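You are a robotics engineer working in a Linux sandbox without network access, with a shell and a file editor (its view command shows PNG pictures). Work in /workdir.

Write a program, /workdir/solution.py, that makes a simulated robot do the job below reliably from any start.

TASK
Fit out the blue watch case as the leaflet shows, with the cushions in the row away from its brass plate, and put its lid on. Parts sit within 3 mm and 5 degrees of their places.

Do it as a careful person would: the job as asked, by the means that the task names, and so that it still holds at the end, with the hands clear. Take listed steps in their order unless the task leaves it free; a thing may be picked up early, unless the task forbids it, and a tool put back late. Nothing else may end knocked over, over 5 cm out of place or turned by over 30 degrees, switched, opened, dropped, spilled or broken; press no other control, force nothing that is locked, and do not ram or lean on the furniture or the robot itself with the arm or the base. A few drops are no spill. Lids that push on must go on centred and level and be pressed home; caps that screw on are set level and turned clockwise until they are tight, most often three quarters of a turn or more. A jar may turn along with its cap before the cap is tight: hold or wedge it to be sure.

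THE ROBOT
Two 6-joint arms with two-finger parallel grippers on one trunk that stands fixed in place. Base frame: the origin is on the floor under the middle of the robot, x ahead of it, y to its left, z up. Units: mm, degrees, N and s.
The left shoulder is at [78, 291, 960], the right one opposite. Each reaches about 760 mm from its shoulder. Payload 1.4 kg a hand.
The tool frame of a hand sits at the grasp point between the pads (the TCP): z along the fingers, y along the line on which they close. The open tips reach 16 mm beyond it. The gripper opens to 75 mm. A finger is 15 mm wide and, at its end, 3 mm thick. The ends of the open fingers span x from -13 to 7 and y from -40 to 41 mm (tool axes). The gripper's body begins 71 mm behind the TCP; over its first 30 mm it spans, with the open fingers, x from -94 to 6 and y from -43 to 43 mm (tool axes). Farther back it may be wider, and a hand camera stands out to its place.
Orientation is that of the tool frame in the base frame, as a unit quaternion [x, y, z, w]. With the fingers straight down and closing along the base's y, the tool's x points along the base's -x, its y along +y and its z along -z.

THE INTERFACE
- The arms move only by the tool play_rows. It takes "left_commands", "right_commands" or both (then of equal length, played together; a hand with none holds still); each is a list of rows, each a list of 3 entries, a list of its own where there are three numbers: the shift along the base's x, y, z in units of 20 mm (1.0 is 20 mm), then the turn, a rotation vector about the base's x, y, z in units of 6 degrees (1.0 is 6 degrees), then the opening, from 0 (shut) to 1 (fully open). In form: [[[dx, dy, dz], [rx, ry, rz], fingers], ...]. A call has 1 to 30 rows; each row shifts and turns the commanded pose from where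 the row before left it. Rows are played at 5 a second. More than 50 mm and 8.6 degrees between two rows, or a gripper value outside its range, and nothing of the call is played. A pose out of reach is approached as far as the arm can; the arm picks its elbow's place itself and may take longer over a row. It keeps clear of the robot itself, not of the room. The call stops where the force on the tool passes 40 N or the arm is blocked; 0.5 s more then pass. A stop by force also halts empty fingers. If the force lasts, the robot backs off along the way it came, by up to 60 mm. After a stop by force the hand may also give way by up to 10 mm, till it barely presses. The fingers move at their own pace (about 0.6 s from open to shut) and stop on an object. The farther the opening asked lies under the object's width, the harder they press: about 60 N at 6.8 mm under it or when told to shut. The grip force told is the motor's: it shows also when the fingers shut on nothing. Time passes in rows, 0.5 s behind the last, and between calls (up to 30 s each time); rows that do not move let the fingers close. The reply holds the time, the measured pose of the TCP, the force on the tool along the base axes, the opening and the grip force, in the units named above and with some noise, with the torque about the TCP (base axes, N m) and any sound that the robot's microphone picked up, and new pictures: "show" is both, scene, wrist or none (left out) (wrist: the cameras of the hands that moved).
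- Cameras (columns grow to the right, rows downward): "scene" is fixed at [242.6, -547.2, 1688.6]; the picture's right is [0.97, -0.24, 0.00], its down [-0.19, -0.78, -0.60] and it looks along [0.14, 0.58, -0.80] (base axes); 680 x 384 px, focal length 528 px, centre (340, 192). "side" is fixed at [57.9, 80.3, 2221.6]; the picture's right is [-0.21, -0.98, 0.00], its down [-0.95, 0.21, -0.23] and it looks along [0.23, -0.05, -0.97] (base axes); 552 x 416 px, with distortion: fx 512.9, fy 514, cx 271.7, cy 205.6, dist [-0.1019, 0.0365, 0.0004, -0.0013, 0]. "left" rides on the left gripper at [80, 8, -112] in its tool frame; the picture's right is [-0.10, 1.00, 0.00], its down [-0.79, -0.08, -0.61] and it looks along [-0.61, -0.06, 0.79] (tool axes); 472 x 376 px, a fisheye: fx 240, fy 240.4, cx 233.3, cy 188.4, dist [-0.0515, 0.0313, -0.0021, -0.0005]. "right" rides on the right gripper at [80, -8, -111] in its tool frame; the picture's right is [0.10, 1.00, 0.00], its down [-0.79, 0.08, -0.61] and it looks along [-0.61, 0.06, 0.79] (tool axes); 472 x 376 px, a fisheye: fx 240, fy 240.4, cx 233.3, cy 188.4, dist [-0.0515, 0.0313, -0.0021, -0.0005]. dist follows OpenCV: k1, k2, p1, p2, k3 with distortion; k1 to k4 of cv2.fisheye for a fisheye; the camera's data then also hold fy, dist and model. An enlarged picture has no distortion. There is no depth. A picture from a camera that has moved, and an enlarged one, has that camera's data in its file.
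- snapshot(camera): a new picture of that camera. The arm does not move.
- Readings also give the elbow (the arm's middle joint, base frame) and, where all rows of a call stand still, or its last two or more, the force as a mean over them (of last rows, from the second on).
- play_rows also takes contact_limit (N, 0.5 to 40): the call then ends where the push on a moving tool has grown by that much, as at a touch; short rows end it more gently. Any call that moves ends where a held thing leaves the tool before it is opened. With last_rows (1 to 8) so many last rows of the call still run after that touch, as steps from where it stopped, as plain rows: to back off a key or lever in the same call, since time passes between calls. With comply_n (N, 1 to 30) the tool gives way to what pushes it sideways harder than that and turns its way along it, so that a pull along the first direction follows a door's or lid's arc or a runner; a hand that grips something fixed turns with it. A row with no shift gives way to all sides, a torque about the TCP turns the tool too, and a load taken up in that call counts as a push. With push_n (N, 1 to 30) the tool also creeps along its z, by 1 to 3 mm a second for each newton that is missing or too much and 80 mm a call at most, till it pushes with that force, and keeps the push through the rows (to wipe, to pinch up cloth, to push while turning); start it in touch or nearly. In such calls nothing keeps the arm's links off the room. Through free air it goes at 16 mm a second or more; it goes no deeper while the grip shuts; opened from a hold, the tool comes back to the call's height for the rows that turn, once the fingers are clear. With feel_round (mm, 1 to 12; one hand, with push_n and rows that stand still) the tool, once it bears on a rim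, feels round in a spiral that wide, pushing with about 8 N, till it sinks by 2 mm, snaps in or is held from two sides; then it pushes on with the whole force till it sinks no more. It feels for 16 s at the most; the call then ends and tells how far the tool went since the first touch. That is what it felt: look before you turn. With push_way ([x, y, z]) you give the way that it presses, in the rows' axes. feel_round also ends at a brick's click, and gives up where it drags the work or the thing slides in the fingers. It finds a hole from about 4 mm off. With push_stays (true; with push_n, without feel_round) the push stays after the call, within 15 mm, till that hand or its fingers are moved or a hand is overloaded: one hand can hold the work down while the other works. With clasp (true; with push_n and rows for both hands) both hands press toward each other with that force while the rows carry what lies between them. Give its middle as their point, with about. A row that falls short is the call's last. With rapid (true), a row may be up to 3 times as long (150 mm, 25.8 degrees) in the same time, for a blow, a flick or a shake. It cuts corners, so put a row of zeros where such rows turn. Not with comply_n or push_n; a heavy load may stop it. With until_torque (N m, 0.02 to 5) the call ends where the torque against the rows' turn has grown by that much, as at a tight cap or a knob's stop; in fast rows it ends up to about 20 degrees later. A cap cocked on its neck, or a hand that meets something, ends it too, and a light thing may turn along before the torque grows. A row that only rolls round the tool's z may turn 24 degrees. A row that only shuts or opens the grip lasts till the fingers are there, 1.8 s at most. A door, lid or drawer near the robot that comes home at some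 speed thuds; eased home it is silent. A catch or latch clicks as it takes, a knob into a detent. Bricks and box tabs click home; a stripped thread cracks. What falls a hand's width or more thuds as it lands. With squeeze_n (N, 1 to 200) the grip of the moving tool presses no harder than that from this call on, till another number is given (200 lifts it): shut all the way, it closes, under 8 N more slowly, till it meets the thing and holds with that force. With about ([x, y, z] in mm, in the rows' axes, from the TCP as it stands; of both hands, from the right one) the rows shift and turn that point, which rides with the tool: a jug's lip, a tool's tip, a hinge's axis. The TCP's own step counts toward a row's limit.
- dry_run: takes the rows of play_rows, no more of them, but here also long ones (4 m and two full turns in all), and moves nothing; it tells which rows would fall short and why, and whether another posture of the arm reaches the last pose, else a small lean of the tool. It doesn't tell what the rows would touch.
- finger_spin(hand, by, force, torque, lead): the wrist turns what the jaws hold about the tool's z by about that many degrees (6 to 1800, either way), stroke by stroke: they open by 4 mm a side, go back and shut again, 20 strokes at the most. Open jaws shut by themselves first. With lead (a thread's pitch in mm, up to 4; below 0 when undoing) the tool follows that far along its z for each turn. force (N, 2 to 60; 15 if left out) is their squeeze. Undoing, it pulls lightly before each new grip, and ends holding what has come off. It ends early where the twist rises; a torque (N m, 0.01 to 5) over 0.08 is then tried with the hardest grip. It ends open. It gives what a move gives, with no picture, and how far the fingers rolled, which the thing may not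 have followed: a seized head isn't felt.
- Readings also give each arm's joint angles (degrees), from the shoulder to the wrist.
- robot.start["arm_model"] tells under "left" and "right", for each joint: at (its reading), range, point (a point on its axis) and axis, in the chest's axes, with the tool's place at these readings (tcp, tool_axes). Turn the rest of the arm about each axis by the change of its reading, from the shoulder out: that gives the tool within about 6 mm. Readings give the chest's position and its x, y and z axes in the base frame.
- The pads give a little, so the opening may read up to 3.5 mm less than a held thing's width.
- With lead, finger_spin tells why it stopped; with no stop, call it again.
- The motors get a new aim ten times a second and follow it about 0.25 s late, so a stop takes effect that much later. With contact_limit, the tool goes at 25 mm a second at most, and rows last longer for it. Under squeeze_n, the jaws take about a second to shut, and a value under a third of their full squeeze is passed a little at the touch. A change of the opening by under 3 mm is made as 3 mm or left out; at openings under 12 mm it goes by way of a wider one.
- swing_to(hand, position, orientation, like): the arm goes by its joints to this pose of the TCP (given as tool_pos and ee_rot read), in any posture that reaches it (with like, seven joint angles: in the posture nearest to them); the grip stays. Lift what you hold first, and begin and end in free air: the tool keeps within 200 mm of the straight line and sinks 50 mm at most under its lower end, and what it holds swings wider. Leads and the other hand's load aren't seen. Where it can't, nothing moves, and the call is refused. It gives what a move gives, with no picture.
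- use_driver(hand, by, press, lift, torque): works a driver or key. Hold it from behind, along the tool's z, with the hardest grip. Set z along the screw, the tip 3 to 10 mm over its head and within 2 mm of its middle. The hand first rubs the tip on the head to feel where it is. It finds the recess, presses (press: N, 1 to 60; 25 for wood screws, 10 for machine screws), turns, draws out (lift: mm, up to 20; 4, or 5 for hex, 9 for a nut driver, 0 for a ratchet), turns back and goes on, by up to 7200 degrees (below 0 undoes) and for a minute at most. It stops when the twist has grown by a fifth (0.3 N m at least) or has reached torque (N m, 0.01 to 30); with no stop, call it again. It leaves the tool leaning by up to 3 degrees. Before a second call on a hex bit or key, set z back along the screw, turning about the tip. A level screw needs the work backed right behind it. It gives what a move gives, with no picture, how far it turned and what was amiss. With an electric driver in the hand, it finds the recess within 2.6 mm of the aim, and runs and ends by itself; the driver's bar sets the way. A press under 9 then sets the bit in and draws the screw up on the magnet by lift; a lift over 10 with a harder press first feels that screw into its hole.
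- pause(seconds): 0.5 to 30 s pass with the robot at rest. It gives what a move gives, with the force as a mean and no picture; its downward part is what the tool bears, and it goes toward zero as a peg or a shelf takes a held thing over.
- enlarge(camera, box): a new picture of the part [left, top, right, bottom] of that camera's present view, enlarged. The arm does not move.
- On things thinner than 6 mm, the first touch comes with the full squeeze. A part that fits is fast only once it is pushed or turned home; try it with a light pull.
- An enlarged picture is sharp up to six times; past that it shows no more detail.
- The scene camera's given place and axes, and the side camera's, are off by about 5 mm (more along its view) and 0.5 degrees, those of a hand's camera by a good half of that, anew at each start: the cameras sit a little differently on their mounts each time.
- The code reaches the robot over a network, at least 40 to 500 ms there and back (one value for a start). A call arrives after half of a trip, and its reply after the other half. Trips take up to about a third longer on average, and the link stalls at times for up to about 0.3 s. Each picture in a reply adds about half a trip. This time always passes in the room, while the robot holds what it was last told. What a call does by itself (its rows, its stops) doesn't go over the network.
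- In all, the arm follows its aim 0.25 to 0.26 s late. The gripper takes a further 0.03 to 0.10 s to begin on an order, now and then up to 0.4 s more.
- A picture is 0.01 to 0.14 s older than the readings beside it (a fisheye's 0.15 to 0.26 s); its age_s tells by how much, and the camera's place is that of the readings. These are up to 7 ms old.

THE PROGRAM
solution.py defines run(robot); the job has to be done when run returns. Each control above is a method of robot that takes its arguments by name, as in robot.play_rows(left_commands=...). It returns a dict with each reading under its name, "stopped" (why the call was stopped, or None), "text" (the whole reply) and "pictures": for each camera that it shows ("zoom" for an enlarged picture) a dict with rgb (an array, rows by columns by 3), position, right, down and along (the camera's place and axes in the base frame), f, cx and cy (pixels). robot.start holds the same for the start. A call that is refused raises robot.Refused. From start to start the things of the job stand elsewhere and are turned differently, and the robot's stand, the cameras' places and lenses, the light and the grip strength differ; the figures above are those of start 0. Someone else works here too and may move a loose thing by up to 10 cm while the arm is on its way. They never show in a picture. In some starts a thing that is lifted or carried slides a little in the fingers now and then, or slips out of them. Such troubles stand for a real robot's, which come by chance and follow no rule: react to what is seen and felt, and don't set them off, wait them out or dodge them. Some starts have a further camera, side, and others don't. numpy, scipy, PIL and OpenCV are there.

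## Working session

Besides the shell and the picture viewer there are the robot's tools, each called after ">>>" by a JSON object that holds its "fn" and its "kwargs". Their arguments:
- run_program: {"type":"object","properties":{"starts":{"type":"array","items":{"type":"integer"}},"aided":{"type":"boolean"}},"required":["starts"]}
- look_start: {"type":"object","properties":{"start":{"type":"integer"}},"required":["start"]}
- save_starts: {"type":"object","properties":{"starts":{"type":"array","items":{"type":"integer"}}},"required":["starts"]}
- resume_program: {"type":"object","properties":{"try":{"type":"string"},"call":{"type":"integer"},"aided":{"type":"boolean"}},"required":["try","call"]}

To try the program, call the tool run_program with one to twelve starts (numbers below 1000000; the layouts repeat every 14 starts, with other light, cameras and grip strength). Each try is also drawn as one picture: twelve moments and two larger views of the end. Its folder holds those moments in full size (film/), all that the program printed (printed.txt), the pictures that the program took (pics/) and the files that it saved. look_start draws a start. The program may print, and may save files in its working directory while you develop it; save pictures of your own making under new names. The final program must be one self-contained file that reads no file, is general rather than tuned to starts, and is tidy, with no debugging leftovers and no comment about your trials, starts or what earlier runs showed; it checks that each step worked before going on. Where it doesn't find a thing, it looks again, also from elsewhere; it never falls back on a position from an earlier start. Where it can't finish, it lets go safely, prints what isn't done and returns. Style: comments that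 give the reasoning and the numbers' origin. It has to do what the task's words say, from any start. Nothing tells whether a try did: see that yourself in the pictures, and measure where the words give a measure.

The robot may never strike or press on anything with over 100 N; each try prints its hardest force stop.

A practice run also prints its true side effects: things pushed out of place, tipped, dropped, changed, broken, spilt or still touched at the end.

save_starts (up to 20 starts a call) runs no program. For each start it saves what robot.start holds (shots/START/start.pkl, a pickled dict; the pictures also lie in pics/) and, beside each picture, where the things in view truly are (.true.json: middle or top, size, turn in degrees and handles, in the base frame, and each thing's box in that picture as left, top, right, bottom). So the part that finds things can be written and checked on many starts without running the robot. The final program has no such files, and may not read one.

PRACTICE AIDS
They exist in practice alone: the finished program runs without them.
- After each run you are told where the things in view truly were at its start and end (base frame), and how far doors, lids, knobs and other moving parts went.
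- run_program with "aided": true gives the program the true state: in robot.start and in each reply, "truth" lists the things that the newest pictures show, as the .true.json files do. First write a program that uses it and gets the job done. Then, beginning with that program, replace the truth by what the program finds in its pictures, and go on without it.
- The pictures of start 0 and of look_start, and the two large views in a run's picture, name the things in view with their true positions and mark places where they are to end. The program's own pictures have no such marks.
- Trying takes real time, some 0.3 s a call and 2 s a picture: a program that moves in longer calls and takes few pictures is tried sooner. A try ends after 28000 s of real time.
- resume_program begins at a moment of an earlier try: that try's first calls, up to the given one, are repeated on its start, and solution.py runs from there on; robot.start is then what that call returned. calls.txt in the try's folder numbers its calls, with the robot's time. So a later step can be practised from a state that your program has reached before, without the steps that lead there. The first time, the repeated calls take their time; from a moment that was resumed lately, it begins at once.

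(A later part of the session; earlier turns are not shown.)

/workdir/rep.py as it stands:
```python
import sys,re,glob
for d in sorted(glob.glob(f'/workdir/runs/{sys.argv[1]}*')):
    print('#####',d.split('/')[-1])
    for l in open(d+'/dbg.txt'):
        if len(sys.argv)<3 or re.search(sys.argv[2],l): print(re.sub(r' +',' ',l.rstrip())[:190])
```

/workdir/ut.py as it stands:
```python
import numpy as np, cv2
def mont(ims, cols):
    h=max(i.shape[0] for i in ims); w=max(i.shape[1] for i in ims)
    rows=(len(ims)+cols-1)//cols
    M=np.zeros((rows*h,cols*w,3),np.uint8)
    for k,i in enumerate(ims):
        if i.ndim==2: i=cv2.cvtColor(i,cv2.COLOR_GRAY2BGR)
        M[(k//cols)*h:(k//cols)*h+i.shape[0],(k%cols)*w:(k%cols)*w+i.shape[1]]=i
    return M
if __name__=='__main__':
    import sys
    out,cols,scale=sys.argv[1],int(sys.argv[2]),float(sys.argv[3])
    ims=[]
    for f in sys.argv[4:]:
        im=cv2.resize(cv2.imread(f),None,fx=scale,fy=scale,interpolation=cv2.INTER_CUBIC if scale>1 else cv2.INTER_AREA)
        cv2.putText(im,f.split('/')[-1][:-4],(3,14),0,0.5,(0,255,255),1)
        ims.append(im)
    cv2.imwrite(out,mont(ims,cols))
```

```bash
cd /workdir && python3 rep.py 012_start0 | head -120; ls runs/012_start0 | head -80
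```

```text
##### 012_start0
 8 17.9 confirm coffer 0.26 58.13 (0.51, 76.12)
 8 17.9 lost coffer [ 295.2 -141.4 740. ]
 28 57.7 checkpoint
 28 57.7 === MOVE long divider left lean 20 seat 0 cost 0.38 from [389.4 131.3 748.4] to [0. 0. 6.] wall 96
 33 71.0 grip error [ 0.1 -0.6 0.8 -0.2 -0.2 -0.1]
 36 73.5 gap 3.1 4 in hand [0.2 0. 0.4 0.1 0.1 0.1]
 40 79.8 hover [ 7.2 -1.7 55.7 -0.1 1.1 -0.9]
 43 83.0 seen [ 2. 1.6 -2.1 -0.4 0.1 0.7]
 44 85.2 lined [-0.4 0.6 -1.6 -0. 0.1 -0. ]
 45 87.7 dipped [ 0.7 -0.3 5.2 -0. -0.3 -0.1]
 46 92.6 down 0.0 [-1.9 2.1 14.8 0.6 1.7 0.5] 18.37 [-0.2 -0.1 5.2]
 48 93.8 seen [-4. 1.8 14.6 0.7 3.6 0.7] 22.25
 51 97.6 hover [-2.8 1.6 27.6 0.5 2.5 0.5]
 55 102.4 seen [ 1.3 -3.4 2.9 -1.5 -0.2 -0.1]
 56 105.0 lined [-2.7 -1.5 -2.6 -0.3 0.4 -0.2]
 57 107.3 dipped [-0.1 0.6 0.1 -0.3 0.6 0.2]
 58 112.2 down 0.0 [ 2.2 0.1 0.2 -0.1 -0.2 0.1] 0.62 [0.4 0.7 0.9]
 60 113.4 seen [ 2.2 0.3 -0.1 0.2 -0.1 0. ] 0.13
 64 118.3 seated 1 [-0.1 2.5 -0.7 0. 0.2 -1.3] (0.54, 121.86)
 64 118.3 checkpoint
 64 118.3 === MOVE short divider left lean 20 seat 1 cost 0.55 from [358.7 140.6 748.3] to [-60. 0. 6.] wall 191
 69 127.7 grip error [ 0.1 0.6 -0.2 0.2 0.1 -0.1]
 72 130.1 gap 3.1 4 in hand [-0. 0.2 -0.9 -0.3 -0.4 0.3]
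 76 138.8 hover [ 5.4 -4.9 57.6 -4.8 -0.4 -0.4]
 79 142.2 seen [ 2.9 0.9 3.3 0.2 -1.7 0.5]
 80 144.9 lined [ 0.1 1.4 -3.1 -0. 0.2 0.2]
 81 147.2 dipped [ 0.8 -0.5 10.1 0. -0.1 -0.1]
 82 151.9 down 0.0 [ 2. 13.1 20. 2.5 -0.4 -0.1] 22.73 [-1.8 1.4 7.5]
 84 153.1 seen [ 0.4 14. 19.7 2.9 -0.3 0.1] 22.79
 87 156.9 hover [-0.3 6.3 23.2 1.2 -0.1 0. ]
 91 161.7 seen [-1.2 0.1 1.5 0.1 0.6 0.1]
 92 164.1 lined [ 1.2 -0.5 -0.2 -0. 0. -0.1]
 93 166.5 dipped [-1.3 0.6 0.4 -0.1 0. 0. ]
 94 171.2 down 0.0 [ 0.5 1.7 1.1 0.3 -0.2 -0.1] 1.42 [-0.5 0.5 2.3]
 96 172.4 seen [-0.5 0.6 0.4 0.2 -0.2 -0. ] 0.6
 100 177.6 seated 1 [-0.4 -0. 0.1 -0. 0.5 -0.4] (0.51, 43.56)
 100 177.6 checkpoint
 100 177.6 === MOVE short divider left lean 20 seat 2 cost 0.55 from [327.7 150.5 748.2] to [0. 0. 6.] wall 297
 105 188.7 grip error [-0. -1.5 -0.6 0.1 0.1 -0.2]
 108 191.2 gap 3.1 4 in hand [-0.2 0.2 -2.3 -0.3 0. 0.3]
 112 199.7 hover [ 4.8 -0.9 56. -3.4 -0.5 -0.7]
 115 203.0 seen [ 0.8 2.4 0.5 0.3 -0.1 0.3]
 116 205.5 lined [ 0.1 -0.1 -0.4 -0.1 -0.3 -0.1]
 117 208.0 dipped [ 3.3 -1.5 5.2 -0.5 -0.8 -0. ]
 118 212.7 down 0.0 [ 2.6 12.7 20.7 2.1 -0.5 0.1] 22.89 [-2. -0.2 6.5]
 120 213.9 seen [ 0.6 12.8 22. 2.5 -0.6 0.4] 24.67
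 123 217.7 hover [ 0. 5.8 23. 0.6 -0.3 0.3]
 127 222.4 seen [-2.6 0.6 -1.4 0.4 0.8 0.1]
 128 224.7 lined [-0.1 0.2 1.5 -0.1 0.2 0.1]
 129 227.4 dipped [ 0.8 -1.3 0.6 -0.2 -0.2 -0.3]
 130 232.1 down 0.0 [ 1.4 1.3 0.7 -0.2 -0.4 -0.2] 0.99 [-0.7 -0.2 3.2]
 132 233.3 seen [-0.2 0.4 1. -0.3 -0.3 -0.2] 1.31
 137 239.4 seated 1 [-0.5 0.1 0.8 0.1 0.7 -0.1] (0.56, 48.29)
 137 239.4 checkpoint
 137 239.4 === MOVE short divider left lean 28 seat 3 cost 0.95 from [295.8 160.9 748. ] to [60. 0. 6.] wall 413
 143 252.0 grip error [ 0.5 -0.7 -0.7 -0. -0.1 0. ]
 146 254.4 gap 3.1 4 in hand [-0.5 -0.1 -0.9 0.1 0.1 -0. ]
 150 263.0 hover [ 2.6 -1.3 55.8 -3.2 -0. -0.7]
 153 266.2 seen [-0.5 2. -1.1 0.2 0.1 0.1]
 154 268.6 lined [ 1. -1.4 0.4 -0.4 0.1 0.1]
 155 271.2 dipped [ 1.3 -0.2 0.2 -0.2 -0.3 -0.1]
 156 275.9 down 0.0 [ 3.4 12.1 18.5 2.1 -0.9 0.1] 20.74 [-2.3 0.6 5.3]
 158 277.1 confirm case 0.49 628.07 (0.89, 624.35)
 158 277.1 seen [ 0.1 1.8 19.8 2.6 -0.9 -0.4] 22.55
 161 281.2 hover [-0.4 -0.1 23.3 1.4 -0.6 -0.2]
 164 284.8 seen [-3.6 1.8 0.5 0.8 1.3 -0.2]
 165 287.2 lined [ 0.9 0.4 -2.4 0. 0.1 0.2]
 166 289.6 dipped [ 0.1 -1.8 4.1 -0. -0.2 -0.1]
 167 294.3 down 0.0 [ 3.2 12.4 19.9 2.5 -0.8 -0.4] 22.56 [-1.3 0.9 4.8]
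 169 295.5 seen [ 0.4 13.4 20.2 2.7 -0.7 -0. ] 23.09
 172 299.3 hover [-0.3 4.4 27. 0.7 -0.2 -0.3]
 175 303.0 seen [-0.8 -0.5 0.6 0.3 0.6 0.3]
 176 305.4 lined [ 0.1 -0.3 -1.1 -0. 0.2 -0. ]
 177 307.9 dipped [ 0.9 -0.6 1.1 0.1 -0.4 0. ]
 178 312.6 down 0.0 [ 3. 9.5 6.6 1.9 -0.5 -0. ] 8.67 [ 0.1 -0.5 0.6]
 180 313.7 seen [-0.1 0.2 7.2 1.8 -0.6 -0.4] 9.06
 183 318.0 hover [-1.2 -3.8 38.3 0.2 0.1 -0.2]
 186 321.7 seen [ 1.1 -1.8 3.8 -0.2 -0.6 0.1]
 187 324.4 lined [-0. 0. -1.2 0. -0.2 -0.3]
 188 326.9 dipped [ 0.5 -0.1 -0.9 -0.3 0.1 0.2]
 189 331.7 down 0.0 [ 0.9 2. 2.1 -0.4 -0.2 0. ] 2.56 [-1.4 0.5 2.5]
 191 332.9 seen [-0.2 0.1 1.1 -1.3 -0.1 -0.3] 2.49
 195 337.8 seated 3 [-0.6 -0.1 0.6 0.1 0.8 -0.1] (0.76, 57.3)
 195 337.8 checkpoint
 195 337.8 END wall 620
calls.pkl
calls.txt
ck0028.pkl
ck0064.pkl
ck0100.pkl
ck0137.pkl
ck0195.pkl
dbg.txt
film
film.png
o0004.jpg
o0008.jpg
o0012.jpg
o0016.jpg
o0020.jpg
o0024.jpg
o0028.jpg
o0031.jpg
o0036.jpg
o0040.jpg
o0043.jpg
o0048.jpg
o0051.jpg
o0055.jpg
o0060.jpg
o0064.jpg
o0067.jpg
o0072.jpg
o0076.jpg
o0079.jpg
o0084.jpg
o0087.jpg
o0091.jpg
o0096.jpg
o0100.jpg
o0103.jpg
o0108.jpg
o0112.jpg
o0115.jpg
o0120.jpg
o0123.jpg
o0127.jpg
o0132.jpg
o0137.jpg
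o0141.jpg
o0146.jpg
o0150.jpg
o0153.jpg
o0158.jpg
o0161.jpg
o0164.jpg
o0169.jpg
o0172.jpg
o0175.jpg
o0180.jpg
o0183.jpg
o0186.jpg
o0191.jpg
o0195.jpg
pics
printed.txt
solution.py
```

View /workdir/start0/pics/000_scene.png

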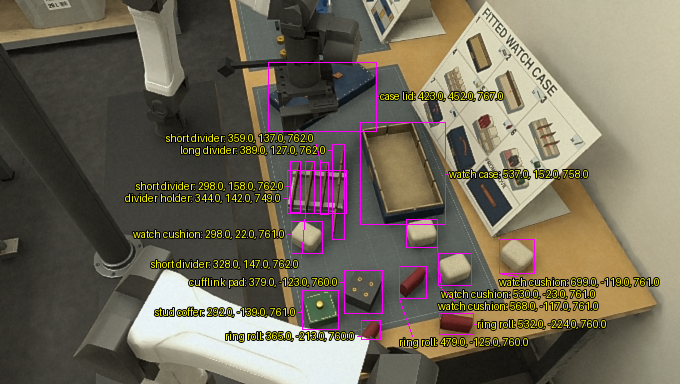

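```bash
cd /workdir && python3 ut.py v/m1.png 2 0.85 runs/012_start0/o0043.jpg runs/012_start0/o0048.jpg runs/012_start0/o0079.jpg runs/012_start0/o0084.jpg && python3 rep.py 012_start4 | head -70
```

```text
##### 012_start4
 12 26.6 checkpoint
 12 26.6 === MOVE long divider left lean 10 seat 0 cost 0.26 from [377.9 222.9 748.1] to [0. 0. 6.] wall 51
 17 40.7 grip error [-0.6 -0.2 -0.2 0.1 0.3 -0.2]
 20 43.3 gap 3.0 4 in hand [ 1.6 0.1 -1.6 -0.4 -0. -0.1]
 24 49.7 hover [ 2.3 -2.1 55.7 -0.7 -2. 0.3]
 27 53.1 seen [ 0. 1.3 -2.9 0.6 -0. -0.2]
 28 55.4 lined [ 1.3 -0.8 3.3 -0.4 -0.2 -0. ]
 29 58.4 dipped [-0.5 -1.5 -1.3 -0.2 -0.1 -0.1]
 30 63.1 down 0.0 [ 1.5 0.6 11.3 0.4 -1.8 -0. ] 14.99 [-0.7 0.5 6.7]
 33 65.5 seen [ 0.7 0.4 12.6 0.6 -3.7 -0.5] 20.44
 36 69.4 hover [-1.6 0.6 30.7 0.5 -4.5 -0.1]
 39 73.1 seen [ 1.3 0.8 -0.1 0.9 -0.2 -0.3]
 40 75.6 lined [-1.3 1.8 1. 0.4 0.5 0.3]
 41 78.3 dipped [ 0.4 -1.6 0.1 -0.2 -0.1 -0.3]
 42 83.0 down 0.0 [ 2.5 2. 13.9 0.4 -1.7 -0.4] 17.53 [-0.7 1.1 6.6]
 44 84.2 seen [ 2. 1.9 15.8 0.5 -3.6 -1.3] 23.33
 47 88.1 hover [-0.6 1.5 26.5 0.9 -2.9 -0.6]
 50 91.7 seen [ 1.5 1.2 1.5 1.1 0.1 -0.1]
 51 94.1 lined [-0.7 1.6 1.5 0.6 -0. 0.3]
 52 96.8 dipped [-0.1 -0.5 -0.5 -0.2 0.2 0.2]
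 53 101.5 down 0.0 [ 2.3 0.3 15.8 0.1 -1.6 -0. ] 19.26 [-0.7 0.5 7.5]
 55 102.7 seen [ 2.1 0.3 16.4 0.4 -2.1 -0.5] 20.78
 58 106.7 hover [-0.4 -0.6 23.5 0.1 -0.9 -0.2]
 61 110.3 seen [1. 1.5 1.2 1.2 0.4 0. ]
 62 112.8 lined [ 0.3 1.1 3.8 0.1 -0. 0. ]
 63 115.8 dipped [-0.8 -1. -1.7 -0.1 -0.2 -0.1]
 64 120.5 down 0.0 [ 0. -0.2 16.8 0.4 -1. 0.2] 18.92 [ 0.9 0.5 10.2]
 67 122.9 seen [-2.5 -0.2 17.9 0.2 -0.4 -0.4] 18.65
 70 127.0 hover [-3.5 -0.5 26. -0. 0.3 -0. ]
 73 130.8 seen [ 0.4 0.9 1.1 1.4 -0. -0.2]
 74 133.2 lined [-1.4 -0.4 0.5 -0.1 0.2 0. ]
 75 135.9 dipped [ 0.7 1.4 0.1 0.3 -0. 0.1]
 76 140.7 down 0.0 [-1.1 1.9 21.6 0.5 -1.1 0.4] 23.92 [-0.4 0.7 10.2]
 78 141.9 seen [-3.7 2. 23.1 0.6 0.3 -0.1] 23.66
 81 145.8 hover [-5.2 1.7 27.9 0.7 1.1 0. ]
 85 150.7 seen [ 0.3 1.4 -1.3 1. 0.2 -0.1]
 86 153.2 lined [-0.8 -0.1 2.6 0.1 0.3 -0. ]
 87 155.9 dipped [-0.7 0.3 5.6 0. 0.4 0.1]
 88 160.7 down 0.0 [-3.8 3.5 23.3 0.8 0.5 0.3] 24.27 [-1.4 0.3 11. ]
 90 161.9 seen [-5.6 3.5 24.1 1.1 1.4 -0.2] 26.98
 94 167.0 hover [-6.1 3.2 24.8 1.1 1.5 -0.2]
 97 170.7 seen [-3.5 -0.8 -8.1 0.3 1.3 0.2]
 98 172.9 lined [ 0.3 -1.1 1.7 -0.2 0.1 0.1]
 99 175.7 dipped [-0.2 0.7 7.9 0. 0.2 0.1]
 100 180.4 down 0.0 [-6.9 4.1 23.9 1.1 1.4 0.1] 26.94 [-1. -0.3 9.7]
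 102 181.6 seen [-7.1 4.4 25.3 1.4 2. -0.2] 29.63
 105 185.3 hover [-7.2 3.7 25.9 1.5 2.2 -0.5]
 109 190.2 seen [-3. -1.7 -6.5 -1. 1.7 0.2]
 110 192.7 lined [-2.2 -0.3 -1.2 -0.2 0.3 0.1]
 111 195.2 dipped [-1.4 0.1 7.8 0.4 0.1 0.3]
 112 200.0 down 0.0 [-7.2 2.6 24. 0.7 2. 0.2] 28.17 [-1.5 0.3 11.5]
 114 201.2 seen [-7.5 2.9 25.3 0.8 2.2 0. ] 29.85
 117 204.9 Traceback (most recent call last):
 File "solution.py", line 1500, in run
 job.run()
 ~~~~~~~^^
 File "solution.py", line 1427, in run
 self.seat(arm, move)
 ~~~~~~~~~^^^^^^^^^^^
 File "solution.py", line 1387, in seat
 raise Trouble(f'the {thing.kind} would not go in')
<run_path>.Trouble: the long divider would not go in

 117 204.9 END wall 371
```

View /workdir/v/m1.png

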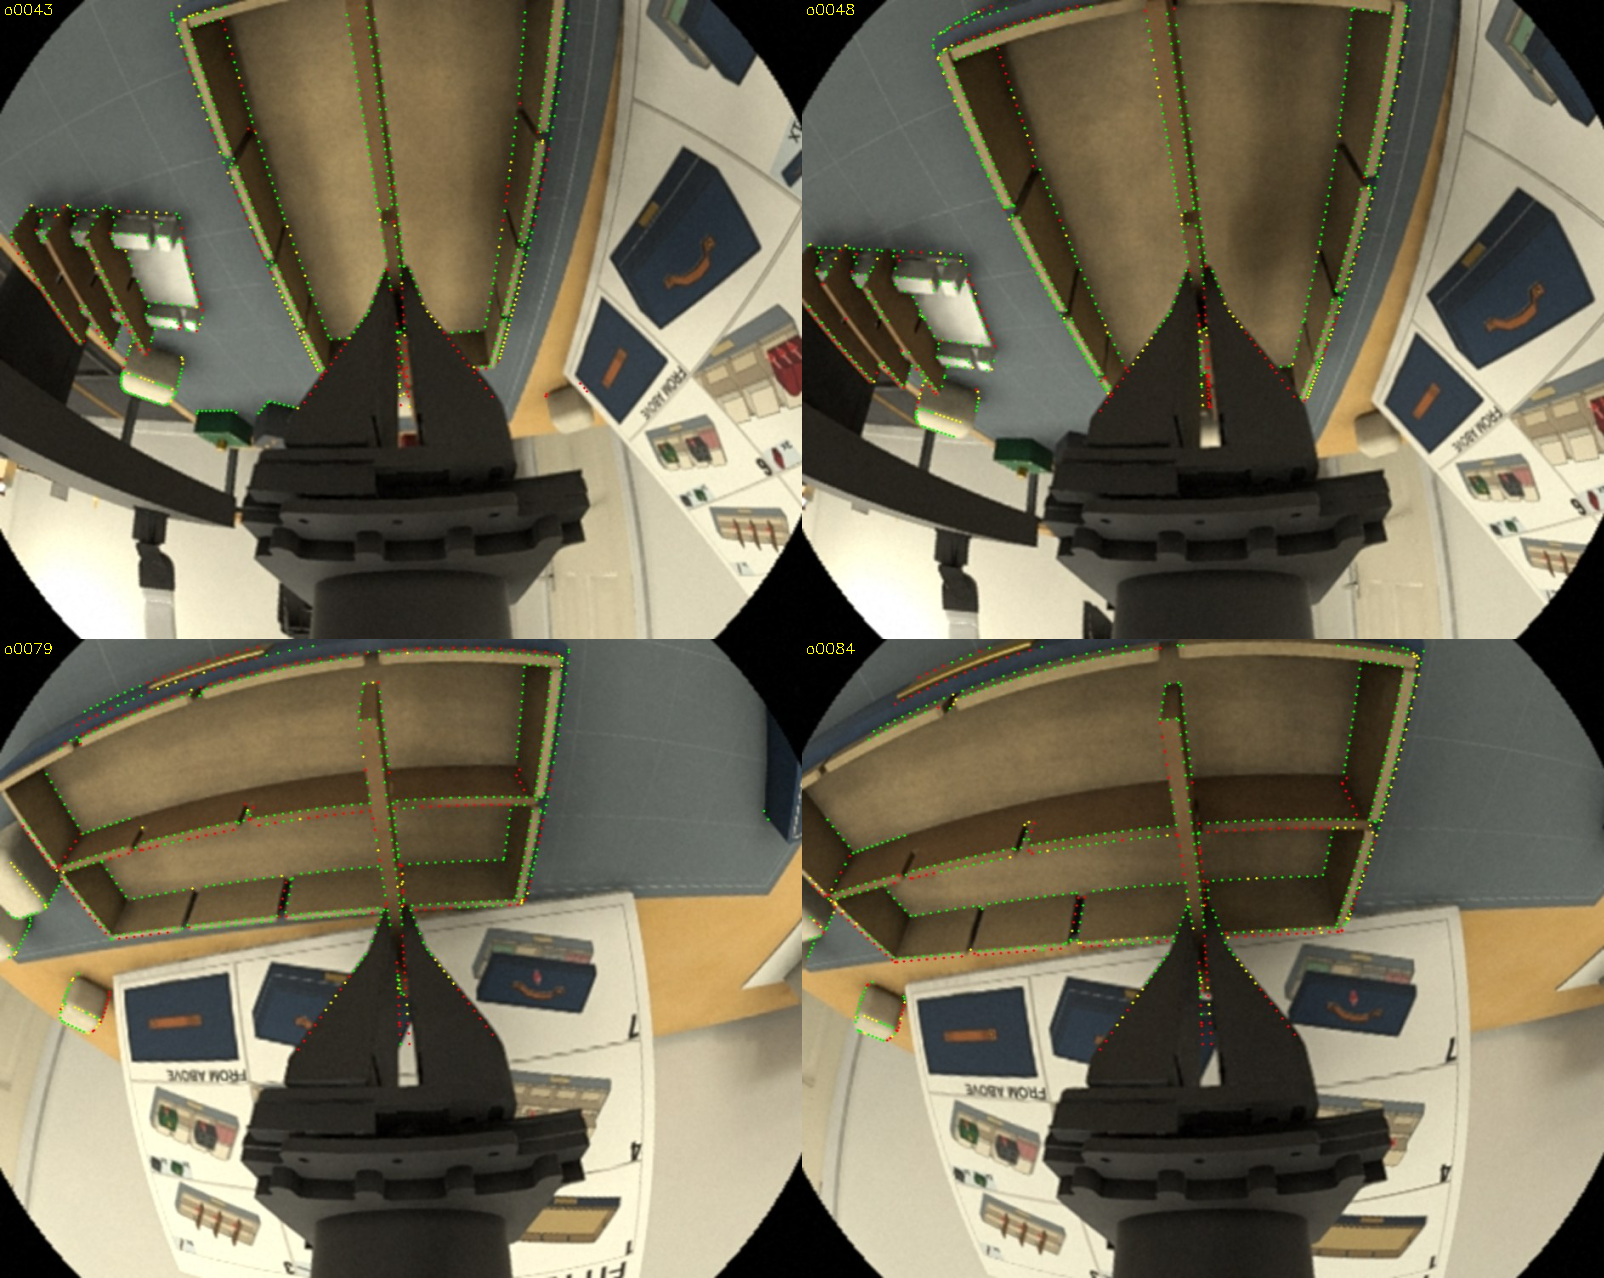

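```bash
cd /workdir && python3 ut.py v/m1.png 2 0.8 runs/012_start4/o0020.jpg runs/012_start4/o0027.jpg runs/012_start4/o0033.jpg runs/012_start4/o0114.jpg; ls runs/012_start4/film; cat runs/012_start4/printed.txt | tail -20
```

```text
00_0s.png
01_22s.png
02_41s.png
03_58s.png
04_69s.png
05_88s.png
06_102s.png
07_120s.png
08_136s.png
09_162s.png
10_180s.png
11_205s.png
Traceback (most recent call last):
  File "solution.py", line 1500, in run
    job.run()
    ~~~~~~~^^
  File "solution.py", line 1427, in run
    self.seat(arm, move)
    ~~~~~~~~~^^^^^^^^^^^
  File "solution.py", line 1387, in seat
    raise Trouble(f'the {thing.kind} would not go in')
<run_path>.Trouble: the long divider would not go in
```

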